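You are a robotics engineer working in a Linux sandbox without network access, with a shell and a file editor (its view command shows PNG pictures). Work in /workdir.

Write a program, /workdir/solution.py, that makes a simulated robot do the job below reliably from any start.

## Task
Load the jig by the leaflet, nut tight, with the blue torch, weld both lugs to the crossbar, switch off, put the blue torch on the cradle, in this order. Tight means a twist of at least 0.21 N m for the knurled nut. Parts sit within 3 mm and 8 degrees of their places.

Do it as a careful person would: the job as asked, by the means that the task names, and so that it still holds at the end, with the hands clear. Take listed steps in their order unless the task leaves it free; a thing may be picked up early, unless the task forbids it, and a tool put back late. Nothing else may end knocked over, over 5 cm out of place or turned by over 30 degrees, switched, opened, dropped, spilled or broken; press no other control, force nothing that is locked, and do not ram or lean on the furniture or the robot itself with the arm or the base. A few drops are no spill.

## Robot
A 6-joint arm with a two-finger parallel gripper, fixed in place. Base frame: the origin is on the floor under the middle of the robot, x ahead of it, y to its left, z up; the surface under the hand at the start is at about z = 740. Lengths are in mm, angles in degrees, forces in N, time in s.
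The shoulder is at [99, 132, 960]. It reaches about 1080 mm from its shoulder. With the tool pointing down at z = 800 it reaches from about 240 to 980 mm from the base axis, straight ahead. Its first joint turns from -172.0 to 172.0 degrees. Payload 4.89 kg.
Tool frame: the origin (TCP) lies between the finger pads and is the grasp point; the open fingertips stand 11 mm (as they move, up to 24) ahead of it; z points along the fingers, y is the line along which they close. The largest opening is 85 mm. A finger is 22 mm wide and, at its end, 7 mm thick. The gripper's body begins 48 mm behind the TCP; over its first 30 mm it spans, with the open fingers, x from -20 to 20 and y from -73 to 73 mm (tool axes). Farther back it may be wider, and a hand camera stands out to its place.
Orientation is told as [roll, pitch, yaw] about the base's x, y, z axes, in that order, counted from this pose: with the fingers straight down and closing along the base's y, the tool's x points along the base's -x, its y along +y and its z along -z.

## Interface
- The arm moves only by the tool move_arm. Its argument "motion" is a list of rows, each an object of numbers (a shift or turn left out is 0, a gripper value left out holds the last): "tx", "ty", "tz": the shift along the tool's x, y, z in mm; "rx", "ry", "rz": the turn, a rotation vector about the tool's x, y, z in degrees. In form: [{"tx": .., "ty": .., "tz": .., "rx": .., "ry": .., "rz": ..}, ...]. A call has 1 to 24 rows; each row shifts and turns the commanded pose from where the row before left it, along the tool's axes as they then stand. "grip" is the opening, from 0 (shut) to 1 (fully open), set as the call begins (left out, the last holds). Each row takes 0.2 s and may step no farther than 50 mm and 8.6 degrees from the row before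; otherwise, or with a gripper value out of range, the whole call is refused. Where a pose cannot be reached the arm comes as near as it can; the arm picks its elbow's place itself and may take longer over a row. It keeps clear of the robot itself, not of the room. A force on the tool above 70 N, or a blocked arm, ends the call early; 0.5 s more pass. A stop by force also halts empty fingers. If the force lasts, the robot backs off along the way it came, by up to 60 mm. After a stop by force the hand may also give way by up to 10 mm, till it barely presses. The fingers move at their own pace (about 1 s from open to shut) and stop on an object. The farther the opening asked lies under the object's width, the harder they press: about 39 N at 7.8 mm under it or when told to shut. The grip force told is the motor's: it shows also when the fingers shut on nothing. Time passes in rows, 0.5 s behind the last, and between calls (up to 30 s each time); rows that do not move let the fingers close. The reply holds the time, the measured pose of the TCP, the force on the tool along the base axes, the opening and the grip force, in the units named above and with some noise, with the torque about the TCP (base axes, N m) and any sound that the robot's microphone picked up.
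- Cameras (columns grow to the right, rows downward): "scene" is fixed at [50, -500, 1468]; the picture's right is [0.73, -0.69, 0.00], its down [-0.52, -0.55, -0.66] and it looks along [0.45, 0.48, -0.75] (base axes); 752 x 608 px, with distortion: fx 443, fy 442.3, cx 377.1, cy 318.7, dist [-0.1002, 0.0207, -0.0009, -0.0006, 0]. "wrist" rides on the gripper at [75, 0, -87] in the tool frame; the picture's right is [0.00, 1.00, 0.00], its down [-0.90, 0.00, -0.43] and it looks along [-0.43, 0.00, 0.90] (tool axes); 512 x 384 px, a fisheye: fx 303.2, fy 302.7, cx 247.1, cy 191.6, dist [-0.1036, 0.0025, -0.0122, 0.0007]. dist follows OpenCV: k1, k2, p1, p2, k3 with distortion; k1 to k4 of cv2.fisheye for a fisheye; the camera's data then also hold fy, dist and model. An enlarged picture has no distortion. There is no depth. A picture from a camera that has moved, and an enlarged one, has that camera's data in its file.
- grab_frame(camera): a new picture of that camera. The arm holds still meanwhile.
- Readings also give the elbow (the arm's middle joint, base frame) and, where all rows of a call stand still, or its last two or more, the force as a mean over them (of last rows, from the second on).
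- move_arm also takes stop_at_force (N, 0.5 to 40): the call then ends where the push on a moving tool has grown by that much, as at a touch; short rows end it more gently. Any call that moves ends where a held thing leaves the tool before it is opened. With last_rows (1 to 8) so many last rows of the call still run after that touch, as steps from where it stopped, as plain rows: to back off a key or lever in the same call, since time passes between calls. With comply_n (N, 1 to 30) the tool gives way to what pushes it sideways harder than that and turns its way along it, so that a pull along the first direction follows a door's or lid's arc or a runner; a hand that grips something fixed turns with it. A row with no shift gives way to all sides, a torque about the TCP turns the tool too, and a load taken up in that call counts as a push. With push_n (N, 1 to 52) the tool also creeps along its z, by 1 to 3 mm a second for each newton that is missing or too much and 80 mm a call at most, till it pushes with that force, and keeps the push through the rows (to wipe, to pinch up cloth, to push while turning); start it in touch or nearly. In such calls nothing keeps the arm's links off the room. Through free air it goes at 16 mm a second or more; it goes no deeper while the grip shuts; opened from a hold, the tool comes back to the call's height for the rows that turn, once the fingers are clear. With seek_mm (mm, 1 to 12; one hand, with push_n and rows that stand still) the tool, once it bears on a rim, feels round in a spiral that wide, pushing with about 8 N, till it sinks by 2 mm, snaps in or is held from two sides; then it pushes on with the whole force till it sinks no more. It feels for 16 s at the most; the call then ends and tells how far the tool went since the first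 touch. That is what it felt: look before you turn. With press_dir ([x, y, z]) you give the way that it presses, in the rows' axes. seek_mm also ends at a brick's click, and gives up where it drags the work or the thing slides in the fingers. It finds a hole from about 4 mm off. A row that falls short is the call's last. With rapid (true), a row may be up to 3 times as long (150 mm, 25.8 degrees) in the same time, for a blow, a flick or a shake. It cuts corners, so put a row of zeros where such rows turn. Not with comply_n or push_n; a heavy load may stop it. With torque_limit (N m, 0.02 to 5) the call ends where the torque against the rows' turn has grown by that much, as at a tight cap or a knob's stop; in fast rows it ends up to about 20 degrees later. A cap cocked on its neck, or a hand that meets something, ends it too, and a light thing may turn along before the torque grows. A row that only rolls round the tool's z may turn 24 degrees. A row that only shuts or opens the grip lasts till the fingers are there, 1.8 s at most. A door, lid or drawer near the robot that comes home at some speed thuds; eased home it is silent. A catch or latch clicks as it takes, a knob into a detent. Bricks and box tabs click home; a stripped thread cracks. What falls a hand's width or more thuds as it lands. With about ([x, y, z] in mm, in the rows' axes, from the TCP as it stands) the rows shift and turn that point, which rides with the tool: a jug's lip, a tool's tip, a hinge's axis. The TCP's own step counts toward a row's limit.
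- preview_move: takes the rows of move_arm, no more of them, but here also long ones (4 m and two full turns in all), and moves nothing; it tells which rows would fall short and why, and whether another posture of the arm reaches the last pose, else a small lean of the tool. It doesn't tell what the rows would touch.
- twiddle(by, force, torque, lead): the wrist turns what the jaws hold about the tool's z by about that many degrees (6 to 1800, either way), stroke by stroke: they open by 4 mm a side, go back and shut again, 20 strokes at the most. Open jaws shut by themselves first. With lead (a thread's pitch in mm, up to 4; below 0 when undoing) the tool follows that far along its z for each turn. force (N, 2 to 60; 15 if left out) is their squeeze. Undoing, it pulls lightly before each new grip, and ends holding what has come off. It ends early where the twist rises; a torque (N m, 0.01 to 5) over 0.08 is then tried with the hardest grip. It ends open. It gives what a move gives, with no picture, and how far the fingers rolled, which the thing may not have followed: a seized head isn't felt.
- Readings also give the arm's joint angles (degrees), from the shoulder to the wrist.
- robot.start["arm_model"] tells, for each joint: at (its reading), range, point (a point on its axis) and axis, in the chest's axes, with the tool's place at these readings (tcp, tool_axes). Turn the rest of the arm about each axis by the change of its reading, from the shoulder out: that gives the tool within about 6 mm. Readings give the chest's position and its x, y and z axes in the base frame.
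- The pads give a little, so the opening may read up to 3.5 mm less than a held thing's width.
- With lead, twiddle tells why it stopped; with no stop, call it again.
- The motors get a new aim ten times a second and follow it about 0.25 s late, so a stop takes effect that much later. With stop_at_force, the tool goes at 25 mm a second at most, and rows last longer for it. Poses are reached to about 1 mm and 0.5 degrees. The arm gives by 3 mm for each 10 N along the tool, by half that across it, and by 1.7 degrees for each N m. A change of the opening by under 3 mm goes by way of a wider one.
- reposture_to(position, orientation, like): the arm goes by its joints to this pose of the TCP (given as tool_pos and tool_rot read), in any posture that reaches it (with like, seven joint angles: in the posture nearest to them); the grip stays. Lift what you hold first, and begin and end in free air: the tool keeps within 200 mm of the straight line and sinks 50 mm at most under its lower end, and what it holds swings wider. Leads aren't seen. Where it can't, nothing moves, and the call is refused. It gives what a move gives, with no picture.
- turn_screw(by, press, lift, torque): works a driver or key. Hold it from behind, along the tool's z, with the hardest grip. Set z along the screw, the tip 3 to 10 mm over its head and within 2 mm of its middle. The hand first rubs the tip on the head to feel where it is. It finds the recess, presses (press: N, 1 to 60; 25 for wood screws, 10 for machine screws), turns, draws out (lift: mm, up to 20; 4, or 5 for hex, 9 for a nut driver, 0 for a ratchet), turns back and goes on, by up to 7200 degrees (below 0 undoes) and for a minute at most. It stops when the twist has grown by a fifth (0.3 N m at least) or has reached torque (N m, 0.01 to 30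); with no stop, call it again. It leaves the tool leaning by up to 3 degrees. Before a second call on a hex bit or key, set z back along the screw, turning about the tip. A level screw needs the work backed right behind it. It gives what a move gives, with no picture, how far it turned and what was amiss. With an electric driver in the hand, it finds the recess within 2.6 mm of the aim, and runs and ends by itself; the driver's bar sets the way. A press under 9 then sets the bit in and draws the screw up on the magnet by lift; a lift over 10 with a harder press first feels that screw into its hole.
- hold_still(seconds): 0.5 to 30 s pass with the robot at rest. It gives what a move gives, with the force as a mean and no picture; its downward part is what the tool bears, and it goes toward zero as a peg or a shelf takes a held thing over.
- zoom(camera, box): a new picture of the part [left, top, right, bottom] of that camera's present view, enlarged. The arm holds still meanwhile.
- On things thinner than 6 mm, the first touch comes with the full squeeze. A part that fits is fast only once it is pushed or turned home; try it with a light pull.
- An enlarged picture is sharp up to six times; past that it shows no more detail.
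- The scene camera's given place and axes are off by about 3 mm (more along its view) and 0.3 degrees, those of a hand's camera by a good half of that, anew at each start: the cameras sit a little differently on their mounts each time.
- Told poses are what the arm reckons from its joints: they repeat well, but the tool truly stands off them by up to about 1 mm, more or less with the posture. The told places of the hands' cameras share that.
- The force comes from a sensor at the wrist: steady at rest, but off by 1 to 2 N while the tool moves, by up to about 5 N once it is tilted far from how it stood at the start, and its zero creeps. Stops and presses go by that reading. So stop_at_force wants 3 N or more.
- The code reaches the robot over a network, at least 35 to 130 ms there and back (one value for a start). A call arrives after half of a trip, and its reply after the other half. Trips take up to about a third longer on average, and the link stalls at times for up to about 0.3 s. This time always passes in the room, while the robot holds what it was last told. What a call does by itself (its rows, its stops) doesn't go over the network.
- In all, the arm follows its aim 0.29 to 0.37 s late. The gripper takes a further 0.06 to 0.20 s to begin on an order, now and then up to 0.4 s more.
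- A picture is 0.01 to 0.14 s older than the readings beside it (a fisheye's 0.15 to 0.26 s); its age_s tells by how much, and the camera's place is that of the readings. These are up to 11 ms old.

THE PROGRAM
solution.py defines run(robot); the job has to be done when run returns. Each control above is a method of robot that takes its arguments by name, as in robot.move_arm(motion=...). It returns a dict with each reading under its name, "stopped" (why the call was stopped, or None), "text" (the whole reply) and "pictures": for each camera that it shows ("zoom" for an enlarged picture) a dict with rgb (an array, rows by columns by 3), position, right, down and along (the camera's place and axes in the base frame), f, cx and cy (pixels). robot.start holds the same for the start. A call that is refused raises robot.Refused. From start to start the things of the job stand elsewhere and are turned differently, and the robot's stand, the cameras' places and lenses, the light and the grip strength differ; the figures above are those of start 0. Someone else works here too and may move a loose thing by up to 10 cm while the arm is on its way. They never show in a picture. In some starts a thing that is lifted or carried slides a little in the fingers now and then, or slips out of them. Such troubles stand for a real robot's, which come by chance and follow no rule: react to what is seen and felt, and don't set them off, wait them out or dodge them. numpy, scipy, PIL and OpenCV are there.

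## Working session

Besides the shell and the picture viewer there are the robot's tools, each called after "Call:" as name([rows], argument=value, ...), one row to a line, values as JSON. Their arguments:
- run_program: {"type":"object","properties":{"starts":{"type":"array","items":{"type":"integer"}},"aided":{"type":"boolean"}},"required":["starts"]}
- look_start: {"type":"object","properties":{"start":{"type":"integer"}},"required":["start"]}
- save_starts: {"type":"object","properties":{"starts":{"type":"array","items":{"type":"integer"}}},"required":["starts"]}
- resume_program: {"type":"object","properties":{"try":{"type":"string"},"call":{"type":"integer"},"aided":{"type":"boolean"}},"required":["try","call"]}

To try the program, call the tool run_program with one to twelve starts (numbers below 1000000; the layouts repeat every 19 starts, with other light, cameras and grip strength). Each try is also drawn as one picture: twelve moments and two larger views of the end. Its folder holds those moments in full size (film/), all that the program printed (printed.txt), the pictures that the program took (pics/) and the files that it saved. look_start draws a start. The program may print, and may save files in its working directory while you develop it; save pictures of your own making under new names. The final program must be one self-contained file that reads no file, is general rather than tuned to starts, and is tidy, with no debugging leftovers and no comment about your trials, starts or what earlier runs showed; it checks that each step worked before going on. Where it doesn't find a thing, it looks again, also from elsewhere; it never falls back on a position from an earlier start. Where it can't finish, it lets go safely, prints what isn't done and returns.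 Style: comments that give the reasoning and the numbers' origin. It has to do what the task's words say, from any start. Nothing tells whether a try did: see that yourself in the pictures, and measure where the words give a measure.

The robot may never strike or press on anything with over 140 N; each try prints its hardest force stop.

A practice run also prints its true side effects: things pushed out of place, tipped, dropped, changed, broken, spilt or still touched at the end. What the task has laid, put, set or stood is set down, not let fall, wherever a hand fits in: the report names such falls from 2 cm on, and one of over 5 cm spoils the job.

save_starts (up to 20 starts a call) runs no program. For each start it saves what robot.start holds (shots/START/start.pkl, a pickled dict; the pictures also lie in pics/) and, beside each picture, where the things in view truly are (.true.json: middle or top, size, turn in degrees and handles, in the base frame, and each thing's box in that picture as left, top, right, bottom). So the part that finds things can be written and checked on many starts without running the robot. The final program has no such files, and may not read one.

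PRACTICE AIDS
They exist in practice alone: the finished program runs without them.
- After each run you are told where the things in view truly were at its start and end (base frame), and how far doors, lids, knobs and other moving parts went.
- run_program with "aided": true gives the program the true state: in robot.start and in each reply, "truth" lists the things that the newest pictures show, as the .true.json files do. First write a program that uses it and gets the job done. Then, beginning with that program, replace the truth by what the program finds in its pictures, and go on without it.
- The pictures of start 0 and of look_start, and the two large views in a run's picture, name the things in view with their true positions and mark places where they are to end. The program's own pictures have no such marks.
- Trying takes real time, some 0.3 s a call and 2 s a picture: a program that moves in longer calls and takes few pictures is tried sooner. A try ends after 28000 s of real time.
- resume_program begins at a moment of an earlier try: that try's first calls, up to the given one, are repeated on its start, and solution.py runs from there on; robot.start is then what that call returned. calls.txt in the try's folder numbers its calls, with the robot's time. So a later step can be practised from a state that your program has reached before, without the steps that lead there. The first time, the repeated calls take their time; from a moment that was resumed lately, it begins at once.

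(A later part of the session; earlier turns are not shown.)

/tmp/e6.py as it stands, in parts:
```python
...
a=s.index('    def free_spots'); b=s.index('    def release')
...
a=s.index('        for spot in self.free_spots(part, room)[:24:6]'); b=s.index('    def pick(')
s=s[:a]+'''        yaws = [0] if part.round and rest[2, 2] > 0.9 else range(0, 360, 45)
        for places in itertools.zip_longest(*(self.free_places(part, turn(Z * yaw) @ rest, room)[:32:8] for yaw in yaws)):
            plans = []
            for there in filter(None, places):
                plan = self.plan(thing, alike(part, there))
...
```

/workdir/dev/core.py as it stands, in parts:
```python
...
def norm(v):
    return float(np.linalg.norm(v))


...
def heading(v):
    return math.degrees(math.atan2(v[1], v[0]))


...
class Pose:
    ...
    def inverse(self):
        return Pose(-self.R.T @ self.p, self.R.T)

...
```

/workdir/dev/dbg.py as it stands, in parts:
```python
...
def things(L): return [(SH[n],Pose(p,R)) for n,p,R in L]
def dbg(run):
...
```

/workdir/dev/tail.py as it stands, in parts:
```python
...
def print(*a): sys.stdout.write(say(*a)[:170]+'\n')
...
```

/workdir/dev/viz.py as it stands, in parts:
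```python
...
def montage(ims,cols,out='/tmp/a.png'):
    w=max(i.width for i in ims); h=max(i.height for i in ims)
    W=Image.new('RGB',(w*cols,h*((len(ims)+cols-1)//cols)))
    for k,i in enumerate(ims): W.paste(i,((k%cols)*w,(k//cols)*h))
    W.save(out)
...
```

Call:
run_program(starts=[23,28,41,32,34,38,43,55], aided=true)

```text
start 23: the program ran to its end; ended at 1263 s after 605 calls; force stops 0; side effects: none; picture: runs/021_start23/film.png
truly, at the start (base frame, mm): crossbar middle [677.0, -301.0, 760.0], turned -130.0 degrees; locating pin middle [815.0, -332.0, 777.0], turned -43.0 degrees; pivot bush middle [865.0, -217.0, 777.0], turned 137.0 degrees; copper spacer middle [236.0, -503.0, 750.0], turned -91.0 degrees; lug plate middle [267.0, -588.0, 763.0], turned -134.0 degrees; locating pin middle [517.0, -364.0, 793.0], turned -148.0 degrees; pivot bush middle [822.0, -141.0, 777.0], turned 171.0 degrees; copper spacer middle [469.0, -549.0, 750.0], turned -144.0 degrees; lug plate middle [212.0, -646.0, 763.0], turned -134.0 degrees; clamp strap middle [787.0, -251.0, 764.0], turned -135.0 degrees; knurled nut middle [960.0, -157.0, 748.0], turned 164.0 degrees; blue torch middle [479.0, -738.0, 807.0], turned -135.0 degrees; cradle top [460.0, -756.0, 819.0], turned -135.0 degrees; blue lug board middle [283.0, -571.0, 752.0], turned -134.0 degrees; red torch button middle [492.0, -724.0, 856.0], slid to -0.0 (shut 0.0, open 4.0)
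truly, at the end (base frame, mm): crossbar middle [546.0, -375.0, 782.0], turned -135.0 degrees; locating pin middle [605.0, -434.0, 779.0], turned -57.0 degrees; pivot bush middle [484.0, -315.0, 787.0], turned 3.0 degrees; lug plate middle [482.0, -374.0, 780.0], turned -135.0 degrees; locating pin middle [484.0, -315.0, 779.0], turned 173.0 degrees; pivot bush middle [605.0, -435.0, 787.0], turned -175.0 degrees; lug plate middle [545.0, -437.0, 780.0], turned -135.0 degrees; clamp strap middle [571.0, -348.0, 807.0], turned -135.0 degrees; knurled nut middle [571.0, -348.0, 820.0], turned 68.0 degrees; blue torch middle [479.0, -738.0, 807.0], turned -135.0 degrees; cradle top [460.0, -756.0, 819.0], turned -135.0 degrees; red torch button middle [493.0, -724.0, 856.0], slid to -0.0 (shut 0.0, open 4.0); blue lug board middle [283.0, -571.0, 752.0], turned -134.0 degrees
truly, parts that move: red torch button slides from 0 (shut) to 4 (open) mm: -0 at the start, -0 to 4 on the way, -0 at the end
[42 t82] Once more: the pin slipped out of the fingers
[125 t212] Once more: the bush slipped out of the fingers
[212 t375] Once more: the crossbar slipped out of the fingers
[272 t474] Once more: the spacer slipped out of the fingers
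[359 t650] Once more: the lug slipped out of the fingers
[470 t857] Once more: the nut slipped out of the fingers
[605 t1263] The job is done.

start 28: the program ran to its end; ended at 1810 s after 782 calls; force stops 0; side effects: none; picture: runs/021_start28/film.png
truly, at the start (base frame, mm): crossbar middle [657.0, -332.0, 760.0], turned -140.0 degrees; locating pin middle [479.0, -409.0, 793.0], turned -78.0 degrees; pivot bush middle [799.0, -462.0, 765.0], turned -159.0 degrees; copper spacer middle [169.0, -731.0, 750.0], turned -80.0 degrees; lug plate middle [298.0, -760.0, 763.0], turned -154.0 degrees; locating pin middle [948.0, -236.0, 777.0], turned -145.0 degrees; pivot bush middle [851.0, -307.0, 750.0], turned -139.0 degrees; copper spacer middle [523.0, -655.0, 750.0], turned 90.0 degrees; lug plate middle [226.0, -795.0, 763.0], turned -154.0 degrees; clamp strap middle [774.0, -284.0, 764.0], turned -136.0 degrees; knurled nut middle [844.0, -410.0, 748.0], turned 61.0 degrees; blue torch middle [479.0, -808.0, 807.0], turned -135.0 degrees; cradle top [460.0, -827.0, 819.0], turned -135.0 degrees
truly, at the end (base frame, mm): crossbar middle [545.0, -445.0, 782.0], turned -135.0 degrees; locating pin middle [605.0, -506.0, 779.0], turned -30.0 degrees; pivot bush middle [605.0, -506.0, 787.0], turned 29.0 degrees; lug plate middle [482.0, -444.0, 780.0], turned -135.0 degrees; locating pin middle [485.0, -386.0, 779.0], turned 125.0 degrees; pivot bush middle [484.0, -385.0, 787.0], turned -157.0 degrees; lug plate middle [546.0, -508.0, 780.0], turned -135.0 degrees; clamp strap middle [571.0, -419.0, 807.0], turned 45.0 degrees; knurled nut middle [572.0, -418.0, 820.0], turned -10.0 degrees; blue torch middle [480.0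, -809.0, 807.0], turned -135.0 degrees; cradle top [460.0, -827.0, 819.0], turned -135.0 degrees; red torch button middle [493.0, -795.0, 856.0], slid to -0.0 (shut 0.0, open 4.0); blue lug board middle [319.0, -750.0, 752.0], turned -154.0 degrees
truly, parts that move: red torch button slides from 0 (shut) to 4 (open) mm: -0 at the start, -0 to 4 on the way, -0 at the end
[32 t68] Once more: the bush isn't where it was seen
[66 t127] Once more: the pin slipped out of the fingers
[174 t413] Once more: the bush slipped out of the fingers
[238 t604] Once more: the bush slipped out of the fingers
[270 t668] Once more: the bush has been moved
[307 t741] Once more: the bush slipped out of the fingers
[396 t937] Once more: the spacer slipped out of the fingers
[482 t1082] Once more: the lug slipped out of the fingers
[566 t1240] Once more: the strap slipped out of the fingers
[630 t1364] Once more: the nut slipped out of the fingers
[782 t1810] The job is done.

start 41: the program ran to its end; ended at 626 s after 300 calls; force stops 0; side effects: none; picture: runs/021_start41/film.png
truly, at the start (base frame, mm): crossbar middle [544.0, -173.0, 760.0], turned -137.0 degrees; locating pin middle [695.0, -320.0, 777.0], turned 91.0 degrees; pivot bush middle [631.0, 20.0, 750.0], turned -136.0 degrees; copper spacer middle [143.0, -477.0, 756.0], turned 18.0 degrees; lug plate middle [226.0, -503.0, 763.0], turned -160.0 degrees; locating pin middle [508.0, -328.0, 793.0], turned -16.0 degrees; pivot bush middle [849.0, -83.0, 765.0], turned -36.0 degrees; copper spacer middle [324.0, -304.0, 750.0], turned -164.0 degrees; lug plate middle [151.0, -531.0, 763.0], turned -160.0 degrees; clamp strap middle [736.0, -202.0, 764.0], turned -138.0 degrees; knurled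 nut middle [827.0, -224.0, 748.0], turned -122.0 degrees; blue torch middle [408.0, -667.0, 807.0], turned -135.0 degrees; cradle top [389.0, -686.0, 819.0], turned -135.0 degrees; blue pin board middle [708.0, -120.0, 754.0], turned -138.0 degrees; leaflet middle [795.0, -562.0, 873.0], turned -122.0 degrees
truly, at the end (base frame, mm): crossbar middle [544.0, -173.0, 760.0], turned -137.0 degrees; locating pin middle [533.0, -364.0, 779.0], turned 76.0 degrees; pivot bush middle [413.0, -244.0, 787.0], turned -99.0 degrees; copper spacer middle [143.0, -477.0, 756.0], turned 18.0 degrees; lug plate middle [226.0, -503.0, 763.0], turned -160.0 degrees; locating pin middle [413.0, -244.0, 779.0], turned -62.0 degrees; pivot bush middle [1119.0, -245.0, 750.0], turned 154.0 degrees; copper spacer middle [324.0, -304.0, 750.0], turned -164.0 degrees; lug plate middle [151.0, -531.0, 763.0], turned -160.0 degrees; clamp strap middle [736.0, -202.0, 764.0], turned -138.0 degrees; knurled nut middle [827.0, -224.0, 748.0], turned -122.0 degrees; blue torch middle [408.0, -667.0, 807.0], turned -135.0 degrees; cradle top [389.0, -686.0, 819.0], turned -135.0 degrees; red torch button middle [421.0, -653.0, 856.0], slid to -0.0 (shut 0.0, open 4.0); blue lug board middle [248.0, -495.0, 752.0], turned -160.0 degrees
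truly, parts that move: red torch button slides from 0 (shut) to 4 (open) mm: -0 at the start, -0 to -0 on the way, -0 at the end
[42 t83] Once more: the pin slipped out of the fingers
[148 t271] Once more: the bush slipped out of the fingers
[206 t392] Once more: the bush isn't where it was seen
[274 t559] Once more: the bush isn't where it was seen
[299 t607] Once more: no place to look from
[299 t607] Once more: no place to look from
[299 t607] Once more: no place to look from
[299 t607] Once more: no place to look from
[299 t607] Once more: no place to look from
[299 t607] Once more: no place to look from
[299 t607] Once more: no place to look from
[299 t607] Once more: no place to look from
[299 t607] Once more: no place to look from
[299 t607] Can't load a bush: it went wrong too often.
[300 t626] Not done: load a bush, load a crossbar, load a spacer, load a spacer, load a lug, load a lug, load a strap, load a nut, tighten the nut, weld the first lug, we

start 32: the program ran to its end; ended at 1343 s after 639 calls; force stops 0; side effects: none; picture: runs/021_start32/film.png
truly, at the start (base frame, mm): crossbar middle [341.0, 591.0, 760.0], turned -43.0 degrees; locating pin middle [470.0, 453.0, 793.0], turned 156.0 degrees; pivot bush middle [302.0, 838.0, 765.0], turned -72.0 degrees; copper spacer middle [656.0, 59.0, 755.0], turned 11.0 degrees; lug plate middle [638.0, 171.0, 763.0], turned -53.0 degrees; locating pin middle [217.0, 872.0, 777.0], turned -119.0 degrees; pivot bush middle [257.0, 756.0, 777.0], turned -124.0 degrees; copper spacer middle [731.0, 308.0, 750.0], turned -71.0 degrees; lug plate middle [687.0, 108.0, 763.0], turned -53.0 degrees; clamp strap middle [322.0, 743.0, 764.0], turned -44.0 degrees; knurled nut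 middle [387.0, 793.0, 748.0], turned 59.0 degrees; blue torch middle [809.0, 408.0, 807.0], turned -45.0 degrees; cradle top [827.0, 389.0, 819.0], turned -45.0 degrees; blue pin board middle [241.0, 710.0, 754.0], turned -44.0 degrees
truly, at the end (base frame, mm): crossbar middle [445.0, 475.0, 782.0], turned -45.0 degrees; locating pin middle [385.0, 414.0, 779.0], turned 146.0 degrees; pivot bush middle [505.0, 534.0, 787.0], turned -89.0 degrees; lug plate middle [445.0, 411.0, 780.0], turned -45.0 degrees; locating pin middle [505.0, 534.0, 779.0], turned -164.0 degrees; pivot bush middle [385.0, 414.0, 787.0], turned 148.0 degrees; lug plate middle [508.0, 474.0, 780.0], turned -45.0 degrees; clamp strap middle [419.0, 501.0, 807.0], turned 135.0 degrees; knurled nut middle [419.0, 501.0, 820.0], turned -5.0 degrees; blue torch middle [809.0, 408.0, 807.0], turned -45.0 degrees; cradle top [827.0, 389.0, 819.0], turned -45.0 degrees; red torch button middle [795.0, 421.0, 856.0], slid to -0.0 (shut 0.0, open 4.0); blue lug board middle [624.0, 190.0, 752.0], turned -53.0 degrees
truly, parts that move: red torch button slides from 0 (shut) to 4 (open) mm: -0 at the start, -0 to 4 on the way, -0 at the end
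[42 t81] Once more: the pin slipped out of the fingers
[125 t220] Once more: the bush slipped out of the fingers
[211 t383] Once more: the crossbar slipped out of the fingers
[270 t482] Once more: the spacer slipped out of the fingers
[378 t681] Once more: the lug slipped out of the fingers
[441 t798] Once more: the strap slipped out of the fingers
[505 t926] Once more: the nut slipped out of the fingers
[639 t1342] The job is done.

start 34: the program ran to its end; ended at 1403 s after 604 calls; force stops 0; side effects: none; picture: runs/021_start34/film.png
truly, at the start (base frame, mm): crossbar middle [714.0, 186.0, 760.0], turned -85.0 degrees; locating pin middle [807.0, 364.0, 777.0], turned 123.0 degrees; pivot bush middle [484.0, 420.0, 765.0], turned -15.0 degrees; copper spacer middle [571.0, -460.0, 750.0], turned -106.0 degrees; lug plate middle [687.0, -394.0, 763.0], turned -91.0 degrees; locating pin middle [665.0, 44.0, 793.0], turned -29.0 degrees; pivot bush middle [649.0, 233.0, 749.0], turned -173.0 degrees; copper spacer middle [704.0, -130.0, 750.0], turned 35.0 degrees; lug plate middle [685.0, -474.0, 763.0], turned -91.0 degrees; clamp strap middle [700.0, 326.0, 764.0], turned -88.0 degrees; knurled nut middle [668.0, 465.0, 754.0], turned 176.0 degrees; blue torch middle [860.0, -284.0, 807.0], turned -90.0 degrees; cradle top [860.0, -310.0, 819.0], turned -90.0 degrees; blue pin board middle [619.0, 358.0, 754.0], turned -88.0 degrees
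truly, at the end (base frame, mm): crossbar middle [651.0, 20.0, 782.0], turned -90.0 degrees; locating pin middle [735.0, 20.0, 779.0], turned 108.0 degrees; pivot bush middle [736.0, 20.0, 787.0], turned 128.0 degrees; copper spacer middle [695.0, -23.0, 766.0], turned -75.0 degrees; lug plate middle [605.0, -24.0, 780.0], turned -90.0 degrees; locating pin middle [565.0, 20.0, 779.0], turned -12.0 degrees; pivot bush middle [565.0, 20.0, 787.0], turned 120.0 degrees; copper spacer middle [605.0, -23.0, 766.0], turned -73.0 degrees; lug plate middle [695.0, -24.0, 780.0], turned -90.0 degrees; clamp strap middle [651.0, 58.0, 807.0], turned 90.0 degrees; knurled nut middle [650.0, 58.0, 820.0], turned -134.0 degrees; blue torch middle [861.0, -282.0, 807.0], turned -90.0 degrees; cradle top [860.0, -310.0, 819.0], turned -90.0 degrees; red torch button middle [861.0, -263.0, 856.0], slid to -0.0 (shut 0.0, open 4.0); blue lug board middle [687.0, -371.0, 752.0], turned -91.0 degrees
truly, parts that move: red torch button slides from 0 (shut) to 4 (open) mm: -0 at the start, -0 to 4 on the way, -0 at the end
[42 t86] Once more: the pin slipped out of the fingers
[150 t301] Once more: the bush slipped out of the fingers
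[214 t475] Once more: the crossbar slipped out of the fingers
[275 t635] Once more: the spacer slipped out of the fingers
[362 t795] Once more: the lug slipped out of the fingers
[445 t939] Once more: the strap slipped out of the fingers
[604 t1403] The job is done.

start 38: the program ran to its end; ended at 3676 s after 1526 calls; force stops 0; side effects: none; picture: runs/021_start38/film.png
truly, at the start (base frame, mm): crossbar middle [681.0, 319.0, 760.0], turned -96.0 degrees; locating pin middle [692.0, 512.0, 789.0], turned 51.0 degrees; pivot bush middle [769.0, 440.0, 750.0], turned -87.0 degrees; copper spacer middle [703.0, -261.0, 750.0], turned 4.0 degrees; lug plate middle [573.0, -177.0, 763.0], turned -73.0 degrees; locating pin middle [549.0, 151.0, 793.0], turned -27.0 degrees; pivot bush middle [481.0, 366.0, 765.0], turned -177.0 degrees; copper spacer middle [771.0, 154.0, 750.0], turned 118.0 degrees; lug plate middle [596.0, -254.0, 763.0], turned -73.0 degrees; clamp strap middle [694.0, 428.0, 764.0], turned -90.0 degrees; knurled nut middle [714.0, 568.0, 754.0], turned -81.0 degrees; blue torch middle [810.0, -134.0, 807.0], turned -90.0 degrees; cradle top [810.0, -160.0, 819.0], turned -90.0 degrees; blue pin board middle [614.0, 464.0, 754.0], turned -90.0 degrees
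truly, at the end (base frame, mm): crossbar middle [601.0, 170.0, 782.0], turned -91.0 degrees; locating pin middle [515.0, 170.0, 779.0], turned -9.0 degrees; pivot bush middle [685.0, 170.0, 787.0], turned -9.0 degrees; lug plate middle [645.0, 126.0, 780.0], turned -90.0 degrees; locating pin middle [685.0, 170.0, 779.0], turned 9.0 degrees; pivot bush middle [515.0, 170.0, 787.0], turned 90.0 degrees; lug plate middle [555.0, 126.0, 780.0], turned -90.0 degrees; clamp strap middle [600.0, 209.0, 807.0], turned 89.0 degrees; blue torch middle [810.0, -134.0, 807.0], turned -90.0 degrees; cradle top [810.0, -160.0, 819.0], turned -90.0 degrees; red torch button middle [810.0, -114.0, 856.0], slid to -0.0 (shut 0.0, open 4.0); blue lug board middle [566.0, -155.0, 752.0], turned -73.0 degrees
truly, parts that move: red torch button slides from 0 (shut) to 4 (open) mm: -0 at the start, -0 to -0 on the way, -0 at the end
[42 t83] Once more: the pin slipped out of the fingers
[70 t134] Once more: the pin isn't where it was seen
[156 t345] Once more: the pin isn't where it was seen
[238 t557] Once more: the pin isn't where it was seen
[282 t696] Once more: the pin isn't where it was seen
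[380 t964] Once more: the pin isn't where it was seen
[442 t1133] Once more: the pin isn't where it was seen
[556 t1428] Once more: the pin isn't where it was seen
[600 t1564] Once more: the pin isn't where it was seen
[654 t1701] Once more: the pin isn't where it was seen
[742 t1923] Once more: the pin isn't where it was seen
[834 t2161] Once more: the pin isn't where it was seen
[985 t2526] Once more: the bush slipped out of the fingers
[1071 t2677] Once more: the crossbar slipped out of the fingers
[1143 t2908] Once more: the spacer slipped out of the fingers
[1223 t3049] Once more: the lug slipped out of the fingers
[1259 t3108] Once more: the lug slipped out of the fingers
[1399 t3359] Once more: the nut slipped out of the fingers
[1525 t3658] Can't load a nut: no nut was found.
[1526 t3676] Not done: load a nut, tighten the nut, weld the first lug, weld the second lug, switch off, put the torch on the cradle.

start 43: the program ran to its end; ended at 1432 s after 684 calls; force stops 0; side effects: none; picture: runs/021_start43/film.png
truly, at the start (base frame, mm): crossbar middle [748.0, 207.0, 760.0], turned -90.0 degrees; locating pin middle [781.0, 100.0, 793.0], turned -34.0 degrees; pivot bush middle [589.0, 183.0, 765.0], turned 15.0 degrees; copper spacer middle [711.0, -344.0, 750.0], turned -123.0 degrees; lug plate middle [605.0, -228.0, 763.0], turned -96.0 degrees; locating pin middle [686.0, 601.0, 751.0], turned 160.0 degrees; pivot bush middle [712.0, 309.0, 765.0], turned -99.0 degrees; copper spacer middle [719.0, -251.0, 750.0], turned 136.0 degrees; lug plate middle [597.0, -307.0, 763.0], turned -96.0 degrees; clamp strap middle [797.0, 369.0, 764.0], turned -98.0 degrees; knurled nut middle [890.0, 327.0, 748.0], turned -105.0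 degrees; blue torch middle [910.0, -234.0, 807.0], turned -90.0 degrees; cradle top [910.0, -260.0, 819.0], turned -90.0 degrees; blue pin board middle [722.0, 414.0, 754.0], turned -98.0 degrees
truly, at the end (base frame, mm): crossbar middle [699.0, 70.0, 782.0], turned -90.0 degrees; locating pin middle [615.0, 70.0, 779.0], turned -106.0 degrees; pivot bush middle [615.0, 70.0, 787.0], turned -165.0 degrees; copper spacer middle [745.0, 27.0, 766.0], turned -93.0 degrees; lug plate middle [655.0, 26.0, 780.0], turned -91.0 degrees; locating pin middle [785.0, 70.0, 779.0], turned 120.0 degrees; pivot bush middle [784.0, 70.0, 787.0], turned -131.0 degrees; copper spacer middle [655.0, 27.0, 766.0], turned 37.0 degrees; lug plate middle [745.0, 26.0, 780.0], turned -90.0 degrees; clamp strap middle [715.0, 222.0, 752.0], turned -44.0 degrees; knurled nut middle [890.0, 327.0, 748.0], turned -105.0 degrees; blue torch middle [910.0, -234.0, 807.0], turned -90.0 degrees; cradle top [910.0, -260.0, 819.0], turned -90.0 degrees; red torch button middle [910.0, -214.0, 856.0], slid to -0.0 (shut 0.0, open 4.0); blue lug board middle [608.0, -205.0, 752.0], turned -96.0 degrees
truly, parts that move: red torch button slides from 0 (shut) to 4 (open) mm: -0 at the start, -0 to -0 on the way, -0 at the end
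[42 t82] Once more: the pin slipped out of the fingers
[188 t570] Once more: the bush slipped out of the fingers
[275 t732] Once more: the crossbar slipped out of the fingers
[334 t830] Once more: the spacer slipped out of the fingers
[417 t971] Once more: the lug slipped out of the fingers
[505 t1129] Once more: the strap slipped out of the fingers
[682 t1426] Can't load a strap: it went wrong too often.
[684 t1432] Not done: load a strap, load a nut, tighten the nut, weld the first lug, weld the second lug, switch off, put the torch on the cradle.

start 55: the program ran to its end; ended at 3202 s after 1130 calls; force stops 0; side effects: none; picture: runs/021_start55/film.png
truly, at the start (base frame, mm): crossbar middle [525.0, -350.0, 760.0], turned -137.0 degrees; locating pin middle [361.0, -463.0, 793.0], turned 98.0 degrees; pivot bush middle [616.0, -371.0, 765.0], turned 50.0 degrees; copper spacer middle [448.0, -832.0, 750.0], turned 62.0 degrees; lug plate middle [187.0, -710.0, 763.0], turned -142.0 degrees; locating pin middle [613.0, -506.0, 777.0], turned 157.0 degrees; pivot bush middle [795.0, -223.0, 765.0], turned -33.0 degrees; copper spacer middle [74.0, -783.0, 750.0], turned -137.0 degrees; lug plate middle [124.0, -759.0, 763.0], turned -142.0 degrees; clamp strap middle [689.0, -343.0, 764.0], turned -135.0 degrees; knurled nut middle [829.0, -276.0, 748.0], turned -69.0 degrees; blue torch middle [372.0, -844.0, 807.0], turned -135.0 degrees; cradle top [354.0, -863.0, 819.0], turned -135.0 degrees; blue pin board middle [658.0, -262.0, 754.0], turned -135.0 degrees
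truly, at the end (base frame, mm): crossbar middle [525.0, -350.0, 760.0], turned -137.0 degrees; locating pin middle [483.0, -593.0, 766.0], turned -158.0 degrees; pivot bush middle [616.0, -371.0, 765.0], turned 50.0 degrees; copper spacer middle [448.0, -832.0, 750.0], turned 62.0 degrees; lug plate middle [187.0, -710.0, 763.0], turned -142.0 degrees; locating pin middle [378.0, -420.0, 779.0], turned 89.0 degrees; pivot bush middle [795.0, -223.0, 765.0], turned -33.0 degrees; copper spacer middle [74.0, -783.0, 750.0], turned -137.0 degrees; lug plate middle [124.0, -759.0, 763.0], turned -142.0 degrees; clamp strap middle [689.0, -343.0, 764.0], turned -135.0 degrees; knurled nut middle [829.0, -276.0, 748.0], turned -69.0 degrees; blue torch middle [372.0, -844.0, 807.0], turned -135.0 degrees; cradle top [354.0, -863.0, 819.0], turned -135.0 degrees; red torch button middle [386.0, -830.0, 856.0], slid to -0.0 (shut 0.0, open 4.0); blue lug board middle [205.0, -696.0, 752.0], turned -142.0 degrees
truly, parts that move: red torch button slides from 0 (shut) to 4 (open) mm: -0 at the start, -0 to -0 on the way, -0 at the end
[43 t85] Once more: the pin slipped out of the fingers
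[71 t135] Once more: the pin isn't where it was seen
[155 t337] Once more: no pin is in sight
[199 t466] Once more: the pin isn't where it was seen
[259 t635] Once more: the pin isn't where it was seen
[375 t922] Once more: the fingers didn't close on the pin
[413 t1012] Once more: the pin slipped out of the fingers
[457 t1133] Once more: the pin isn't where it was seen
[501 t1273] Once more: the pin isn't where it was seen
[585 t1534] Once more: the pin isn't where it was seen
[709 t1902] Once more: the pin isn't where it was seen
[837 t2293] Once more: the pin isn't where it was seen
[1001 t2765] Once more: the pin isn't where it was seen
[1129 t3185] Once more: the pin isn't where it was seen
[1129 t3185] Can't load a pin: it went wrong too often.
[1130 t3202] Not done: load a pin, load a bush, load a bush, load a crossbar, load a spacer, load a spacer, load a lug, load a lug, load a strap, load a nut, tighten the
```

```bash
cd /workdir; f(){ grep -v '^  #' runs/021_start$1/log.txt | awk -v a="$2" 'index($0,a){f=1} f' | sed -E 's/survey [0-9]+ /survey /' | cut -c1-${4:-210} | head -$3; }; echo == 55; f 55 'DROP pin' 42 230 | sed -E 's/(spa|lug|str|nut|cro|bus)\[[^]]*\](\/[0-9]+)? ?//g'; echo == 38; f 38 'DROP pin' 26 230| sed -E 's/(spa|lug|str|nut|cro|bus)\[[^]]*\](\/[0-9]+)? ?//g'; f 38 '[834 t' 14 230| sed -E 's/(spa|lug|str|nut|cro|bus)\[[^]]*\](\/[0-9]+)? ?//g'; f 38 'DROP nut' 14; echo == 43; f 43 'DROP strap' 16; echo == 41; f 41 'DROP bush' 16
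```

```text
== 55
[41 t82] DROP pin row 4/4 [-84.5  0.5 156.5]
[43 t85] Once more: the pin slipped out of the fingers
[63 t109] novel [-62 44] [-102  46] [-22 46] [-84 10] [-44 80] [-40 10]
[67 t117] exam pin [-70.8 44.7 11.6] tilt 99 0.54
[67 t117] survey pin[141 106 20] pin[-71 45 12]/99
[71 t135] exam pin [-69.6 44.3  8.0] tilt 100 0.41
[71 t135] Once more: the pin isn't where it was seen
[91 t173] novel [-62 44] [-102  46] [-22 46] [-84 10] [-40 10] [-44 80]
[95 t181] exam pin [-70.5 44.3 10.2] tilt 100 0.52
[99 t196] exam pin [-69.4 43.9  8.9] tilt 100 0.51
[103 t211] exam pin [-70.1 44.6  9.3] tilt 100 0.52
[107 t225] exam pin [-69.9 44.4  9.5] tilt 101 0.57
[111 t242] exam pin [-70.0 45.2  9.5] tilt 99 0.57
[111 t242] survey pin[141 106 19] 
[131 t287] survey pin[141 106 20] 
[135 t302] exam pin [141.0 106.1 21.5] tilt 0 0.80
[135 t302] plan pin c0.0 lean 0>0 op28 [0.0 0.0 29.5] to [-85.0  0.0 23.0]
[145 t320] hand pin [0.1 -0.0 1.4] [-0.1 -0.1 -0.0] 0.91
[155 t337] seat pin [0.1 0.1 -0.4] [0.1 -0.0 0.0] 0.79
[155 t337] == try_step pin
[155 t337] Once more: no pin is in sight
[175 t363] novel [-62 44] [-102  46] [-22 46] [-44 80] [-84 10] [-40 10]
[179 t371] exam pin [-70.7 44.2 11.2] tilt 100 0.52
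[183 t388] exam pin [-69.8 44.0  9.9] tilt 100 0.50
[187 t406] exam pin [-70.2 44.9  9.4] tilt 99 0.52
[191 t424] exam pin [-69.9 43.9  8.4] tilt 100 0.43
[195 t444] exam pin [-70.6 43.4 11.0] tilt 99 0.49
[195 t444] survey pin[-79 258 22]
[199 t466] exam pin [-107.8 261.9  11.3] tilt 71 0.18
[199 t466] Once more: the pin isn't where it was seen
[219 t506] novel [-62 46] [-102  44] [-22 44] [-44 10] [398 -442] [-40 80]
[223 t515] exam pin [-70.7 44.2 11.1] tilt 100 0.51
[227 t534] exam pin [-70.7 44.2 12.2] tilt 99 0.52
[231 t554] exam pin [-70.5 44.7 10.8] tilt 99 0.52
[235 t574] exam pin [-69.9 45.1  9.6] tilt 100 0.50
[235 t574] survey 
[255 t620] novel
[255 t620] survey pin[-21 -410  21]
[259 t635] exam pin [-27.7 -434.1  23.4] tilt 157 0.22
[259 t635] Once more: the pin isn't where it was seen
[279 t671] novel [-62 44] [-102  46] [-22 46] [-44 80] [-40 10] [-84 10]
[283 t680] exam pin [-70.8 44.6 11.5] tilt 100 0.54
== 38
[40 t80] DROP pin up 60
[42 t83] Once more: the pin slipped out of the fingers
[62 t108] novel [16 -8] [56 -4] [-24 -10] [-2 -44] [34 30] [-6 26]
[66 t116] exam pin [25.6 -6.8 8.9] tilt 100 0.53
[66 t116] survey pin[91 342 33] pin[26 -7 9]/100
[70 t134] exam pin [25.9 -6.7 7.7] tilt 100 0.39
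[70 t134] Once more: the pin isn't where it was seen
[90 t170] novel [18 -8] [58 -2] [-22 -10] [0 -44] [32 30] [44 -40]
[94 t178] exam pin [25.4 -6.6 8.9] tilt 100 0.51
[98 t193] exam pin [25.3 -6.8 7.3] tilt 99 0.43
[102 t208] exam pin [25.0 -6.3 11.2] tilt 99 0.56
[106 t224] exam pin [25.9 -6.6 9.5] tilt 100 0.50
[110 t241] exam pin [25.8 -7.4 6.5] tilt 100 0.44
[110 t241] survey pin[91 343 33] 
[128 t285] survey pin[91 343 33] pin[-1 -414  22]
[132 t303] exam pin [90.6 343.0 32.9] tilt 0 0.91
[132 t303] plan pin c0.0 lean 0>0 op28 [0.0 0.0 29.5] to [-85.0  0.0 23.0]
[142 t321] hand pin [0.1 -0.1 0.3] [0.1 0.2 -0.0] 0.90
[152 t338] seat pin [0.3 -0.6 -0.2] [-0.1 -0.1 0.0] 0.84
[152 t338] == try_step pin
[156 t345] exam pin [-15.0 -404.4  20.5] tilt 47 0.28
[156 t345] Once more: the pin isn't where it was seen
[176 t385] novel [14 -8] [54 -2] [-26 -10] [-4 -44] [28 30] [40 -40]
[180 t393] exam pin [26.0 -6.7 8.0] tilt 100 0.43
[184 t412] exam pin [25.6 -6.8 7.0] tilt 100 0.41
[188 t428] exam pin [-13.7 -13.0 17.5] tilt 81 0.35
[834 t2161] exam pin [107.3 -50.1 37.1] tilt 38 0.31
[834 t2161] Once more: the pin isn't where it was seen
[854 t2197] novel [16 -8] [300 526] [56 -2] [246 436] [398 514] [398 698]
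[858 t2205] exam pin [25.8 -6.7 8.0] tilt 100 0.42
[862 t2220] exam pin [25.3 -6.7 7.1] tilt 99 0.40
[866 t2237] exam pin [270.5 433.1 16.3] tilt 149 0.28
[866 t2237] survey 
[884 t2278] novel [300 518] [248 430] [370 522] [398 552] [398 470] [318 554]
[888 t2288] exam pin [267.0 424.9 18.0] tilt 34 0.29
[888 t2288] survey 
[909 t2333] novel [302 526] [246 432] [320 562] [276 494] [278 406] [336 504]
[914 t2346] exam pin [266.9 424.9 18.0] tilt 34 0.29
[918 t2360] exam pin [316.5 526.4 21.8] tilt 18 0.28
[922 t2374] exam pin [254.7 426.9 22.1] tilt 15 0.30
[1397 t3357] DROP nut row 14/16 [-5.0 58.5 124.4]
[1399 t3359] Once more: the nut slipped out of the fingers
[1419 t3384] novel [302 526] [246 436] [398 698] [398 512] [260 474] [352 532]
[1423 t3396] exam nut [250.3 439.5 -2.8] tilt 0 0.04
[1427 t3404] exam nut [258.8 474.4  3.4] tilt 0 0.03
[1427 t3404] survey 17
[1445 t3452] novel [302 520] [248 430] [368 524] [398 470] [398 552] [320 556]
[1449 t3463] exam nut [247.4 429.9 -3.2] tilt 0 0.03
[1449 t3463] survey 17
[1470 t3512] novel [300 524] [244 434] [318 560] [274 492] [276 408] [334 502]
[1475 t3525] exam nut [243.2 434.1  5.4] tilt 0 0.03
[1479 t3534] exam nut [292.6 521.0 -1.3] tilt 51 0.17
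[1483 t3543] exam nut [275.8 405.8  4.1] tilt 0 0.04
[1483 t3543] survey 17
== 43
[503 t1126] DROP strap row 17/22 [21.3 97.5 113.8]
[505 t1129] Once more: the strap slipped out of the fingers
[525 t1154] novel [14 110] [20 -28] [-76 -50] [102 324] [-20 -30] [94 274]
[529 t1164] exam strap [-8.8 136.2 -3.6] tilt 90 0.91
[529 t1164] survey nut[189 257 -7] str[-9 136 -4]/90
[533 t1180] exam strap [-9.1 136.2 -3.7] tilt 90 0.93
[537 t1184] exam strap [-9.0 136.4 -3.6] tilt 90 0.94
[537 t1184] drag strap ('[-6.9 138.6 32.6]', '[14.9 26.0 -0.0]')
[547 t1203] exam strap [4.9 161.3 -3.6] tilt 90 0.98
[551 t1208] exam strap [4.8 161.3 -3.6] tilt 90 0.97
[551 t1208] drag strap ('[2.8 159.1 32.6]', '[-25.9 -15.1  0.0]')
[561 t1226] exam strap [-19.3 148.4 -3.6] tilt 90 0.98
[565 t1230] exam strap [-19.5 148.4 -3.7] tilt 90 0.97
[565 t1230] drag strap ('[-17.4 150.6 32.6]', '[25.9 15.1 -0.0]')
[575 t1249] exam strap [5.4 162.2 -3.6] tilt 90 0.98
[579 t1253] exam strap [5.5 162.4 -3.7] tilt 90 0.97
== 41
[146 t268] DROP bush up 43
[148 t271] Once more: the bush slipped out of the fingers
[170 t301] novel [398 508] [368 -290] [398 648] [374 -640] [-90 -6] [98 -2]
[174 t310] exam bush [354.7 -257.4  2.2] tilt 68 0.32
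[178 t326] exam bush [398.8 -657.2  7.9] tilt 44 0.23
[182 t340] exam bush [-102.4  -3.3  60.9] tilt 0 0.42
[182 t340] survey spa[-106 -106  -6] spa[-110 -357  -1]/30 str[113 258  7] lug[-68 -389  5] nut[193 306 -8] lug[-34 -315  5] cro[-43 141  4]
[202 t380] survey spa[-106 -106  -7] spa[-111 -356  -1]/30 lug[-67 -388  6] lug[-35 -316  4] str[114 257  7] nut[193 306 -7] cro[-43 142  3] bus[-100  87  23]
[206 t392] exam bush [-115.6  69.9  0.8] tilt 90 0.37
[206 t392] Once more: the bush isn't where it was seen
[226 t427] novel [398 510] [398 644] [370 -288] [368 -634] [-90 -6] [98 -0]
[230 t434] exam bush [356.8 -263.0  2.7] tilt 64 0.30
[234 t448] exam bush [329.2 -627.3  5.4] tilt 56 0.30
[238 t463] exam bush [-102.0  0.6  61.0] tilt 0 0.42
[238 t463] survey spa[-107 -107  -8] spa[-110 -357  0]/30 str[113 258  8] nut[193 306 -8] cro[-43 142  4] lug[-67 -389  7] lug[-33 -316  6]
[258 t504] novel [-200 220] [-198 180] [178 -538]
```

```bash
cd /workdir && grep -n 'stopped' runs/021_start38/log.txt | grep -v 'as much as was asked\|held thing' | cut -c1-200 | head; echo; awk '/^\[742 /{f=1} /^\[854 /{f=0} f' runs/021_start38/log.txt | grep -v zoom | awk '{ if ($0 ~ /F\[/) { match($0,/F\[[^]]*\]/); s=substr($0,RSTART+2,RLENGTH-3); n=split(s,a," "); m=sqrt(a[1]^2+a[2]^2+a[3]^2); if (m>4 || $0 ~ /stopped/) print } else print }' | cut -c1-200 | sed -E 's/(spa|lug|str|nut|cro|bus)\[[^]]*\](\/[0-9]+)? ?//g' | head -40; cat > /tmp/a2.py <<'E'
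import sys; sys.path.insert(0,'/workdir/dev')
from dbg import *
D=dbg('021_start38'); S=[e for e in D['pics'] if e['tag']=='survey']; ims=[]
for e in (S[0],[e for e in S if e['n']==1427][0]):
    jig=Pose(*e['pose']); pics=e['load']()
    pics=sorted(pics,key=lambda p:tuple((jig.inverse(p.camera.p)[:2]/100).round()))
    ims+=[Image.fromarray(p.rgb).resize((300,300)) for p in pics]
montage(ims,5)
E
OMP_NUM_THREADS=1 python3 /tmp/a2.py
```

```text
[742 t1923] exam pin [93.1 -71.3 35.5] tilt 165 0.25
[742 t1923] Once more: the pin isn't where it was seen
[762 t1961] novel [16 -8] [298 524] [56 -2] [246 440] [398 516] [398 698]
[766 t1969] exam pin [25.9 -6.9 8.2] tilt 100 0.42
[770 t1986] exam pin [39.7 2.2 19.4] tilt 79 0.25
[774 t2002] exam pin [275.1 413.3 -3.5] tilt 99 0.30
[774 t2002] survey 8 
[792 t2044] novel [298 516] [248 430] [398 548] [368 520] [398 470] [320 550]
[796 t2053] exam pin [270.3 433.7 16.2] tilt 149 0.29
[796 t2053] survey 8 
[817 t2099] novel [300 524] [244 432] [318 560] [260 470] [276 406] [336 596]
[822 t2111] exam pin [266.7 424.8 18.1] tilt 34 0.31
[826 t2127] exam pin [270.8 424.3 10.8] tilt 131 0.35
[830 t2142] exam pin [254.4 427.0 22.1] tilt 15 0.30
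[830 t2142] survey 8 pin[113 -70 22]
[834 t2161] exam pin [107.3 -50.1 37.1] tilt 38 0.31
[834 t2161] Once more: the pin isn't where it was seen
```

View /tmp/a.png

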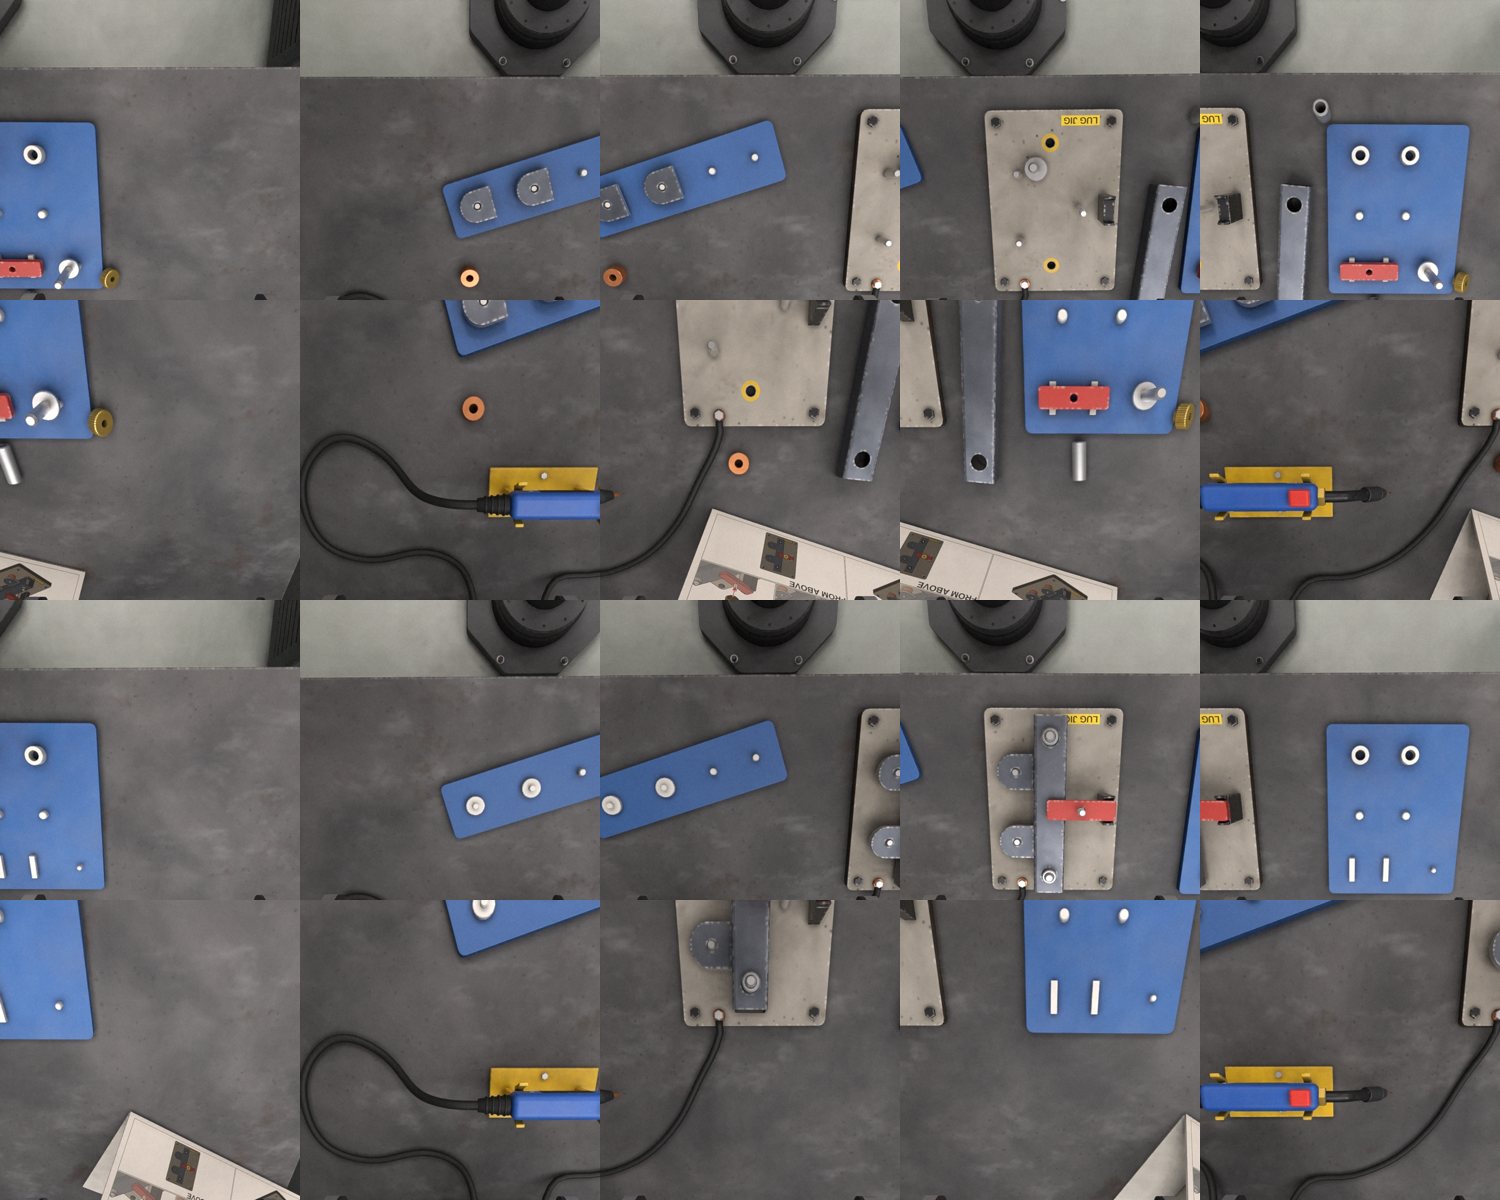

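```bash
cd /workdir && grep -v '^  #' runs/021_start38/log.txt | grep -n 'novel' | cut -c1-120 | sed -n 8,26p; cat > /tmp/a3.py <<'E'
import sys; sys.path.insert(0,'/workdir/dev')
from dbg import *
D=dbg('021_start38'); S=[e for e in D['pics'] if e['tag']=='survey']; ims=[]
jig=Pose(*S[0]['pose'])
print([(a.name,jig.inverse(b.p).round(),round(heading(jig.R.T@b.R[:,0]))) for a,b in things(S[0]['others'])])
for e in S:
    if 380<e['n']<800:
        pics=e['load'](); p=min(pics,key=lambda p:norm(jig.inverse(p.camera.p)[:2]-(200,100)))
        im=Image.fromarray(p.rgb).resize((250,250)); ImageDraw.Draw(im).text((2,2),str(e['n']),fill='yellow'); ims.append(im)
montage(ims,6)
E
OMP_NUM_THREADS=1 python3 /tmp/a3.py
```

```text
60:[364 t903] novel [322 -358] [322 -700] [324 -448]
67:[400 t1002] novel [16 -8] [56 -2] [-24 -10] [-2 -44] [30 30] [42 -40]
74:[438 t1121] novel
78:[462 t1172] novel [18 -8] [58 -2] [-22 -10] [0 -44] [32 30] [44 -40]
85:[500 t1294] novel
87:[520 t1326] novel [316 -236] [322 332] [322 -358]
95:[576 t1464] novel [18 -8] [288 486] [58 -2] [234 396] [258 458] [398 648]
104:[620 t1600] novel [18 -8] [286 560] [218 476] [398 568] [398 482] [58 -2]
108:[646 t1668] novel [398 530] [284 548] [222 468] [358 526] [336 560] [360 462]
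113:[674 t1738] novel [18 -8] [286 562] [218 474] [398 568] [398 484] [58 -2]
117:[700 t1807] novel [398 530] [284 548] [358 528] [222 468] [326 554] [358 462]
120:[725 t1865] novel [284 554] [220 470] [322 568] [236 508] [316 460] [248 440]
127:[762 t1961] novel [16 -8] [298 524] [56 -2] [246 440] [398 516] [398 698]
132:[792 t2044] novel [298 516] [248 430] [398 548] [368 520] [398 470] [320 550]
135:[817 t2099] novel [300 524] [244 432] [318 560] [260 470] [276 406] [336 596]
142:[854 t2197] novel [16 -8] [300 526] [56 -2] [246 436] [398 514] [398 698]
147:[884 t2278] novel [300 518] [248 430] [370 522] [398 552] [398 470] [318 554]
150:[909 t2333] novel [302 526] [246 432] [320 562] [276 494] [278 406] [336 504]
155:[942 t2415] novel [350 526] [258 420] [398 500] [398 698] [342 612] [316 504]
[('jig', array([0., 0., 0.]), 0), ('pin board', array([ 13., 294.,  -5.]), -90), ('lug board', array([ -32., -324.,   -4.]), -72), ('leaflet', array([303., 144., -15.]), -109), ('torch', array([ 211., -330.,   80.]), 90), ('lead', array([ 211., -330.,   80.]), 90), ('cradle', array([ 211., -330.,   80.]), 90)]
```

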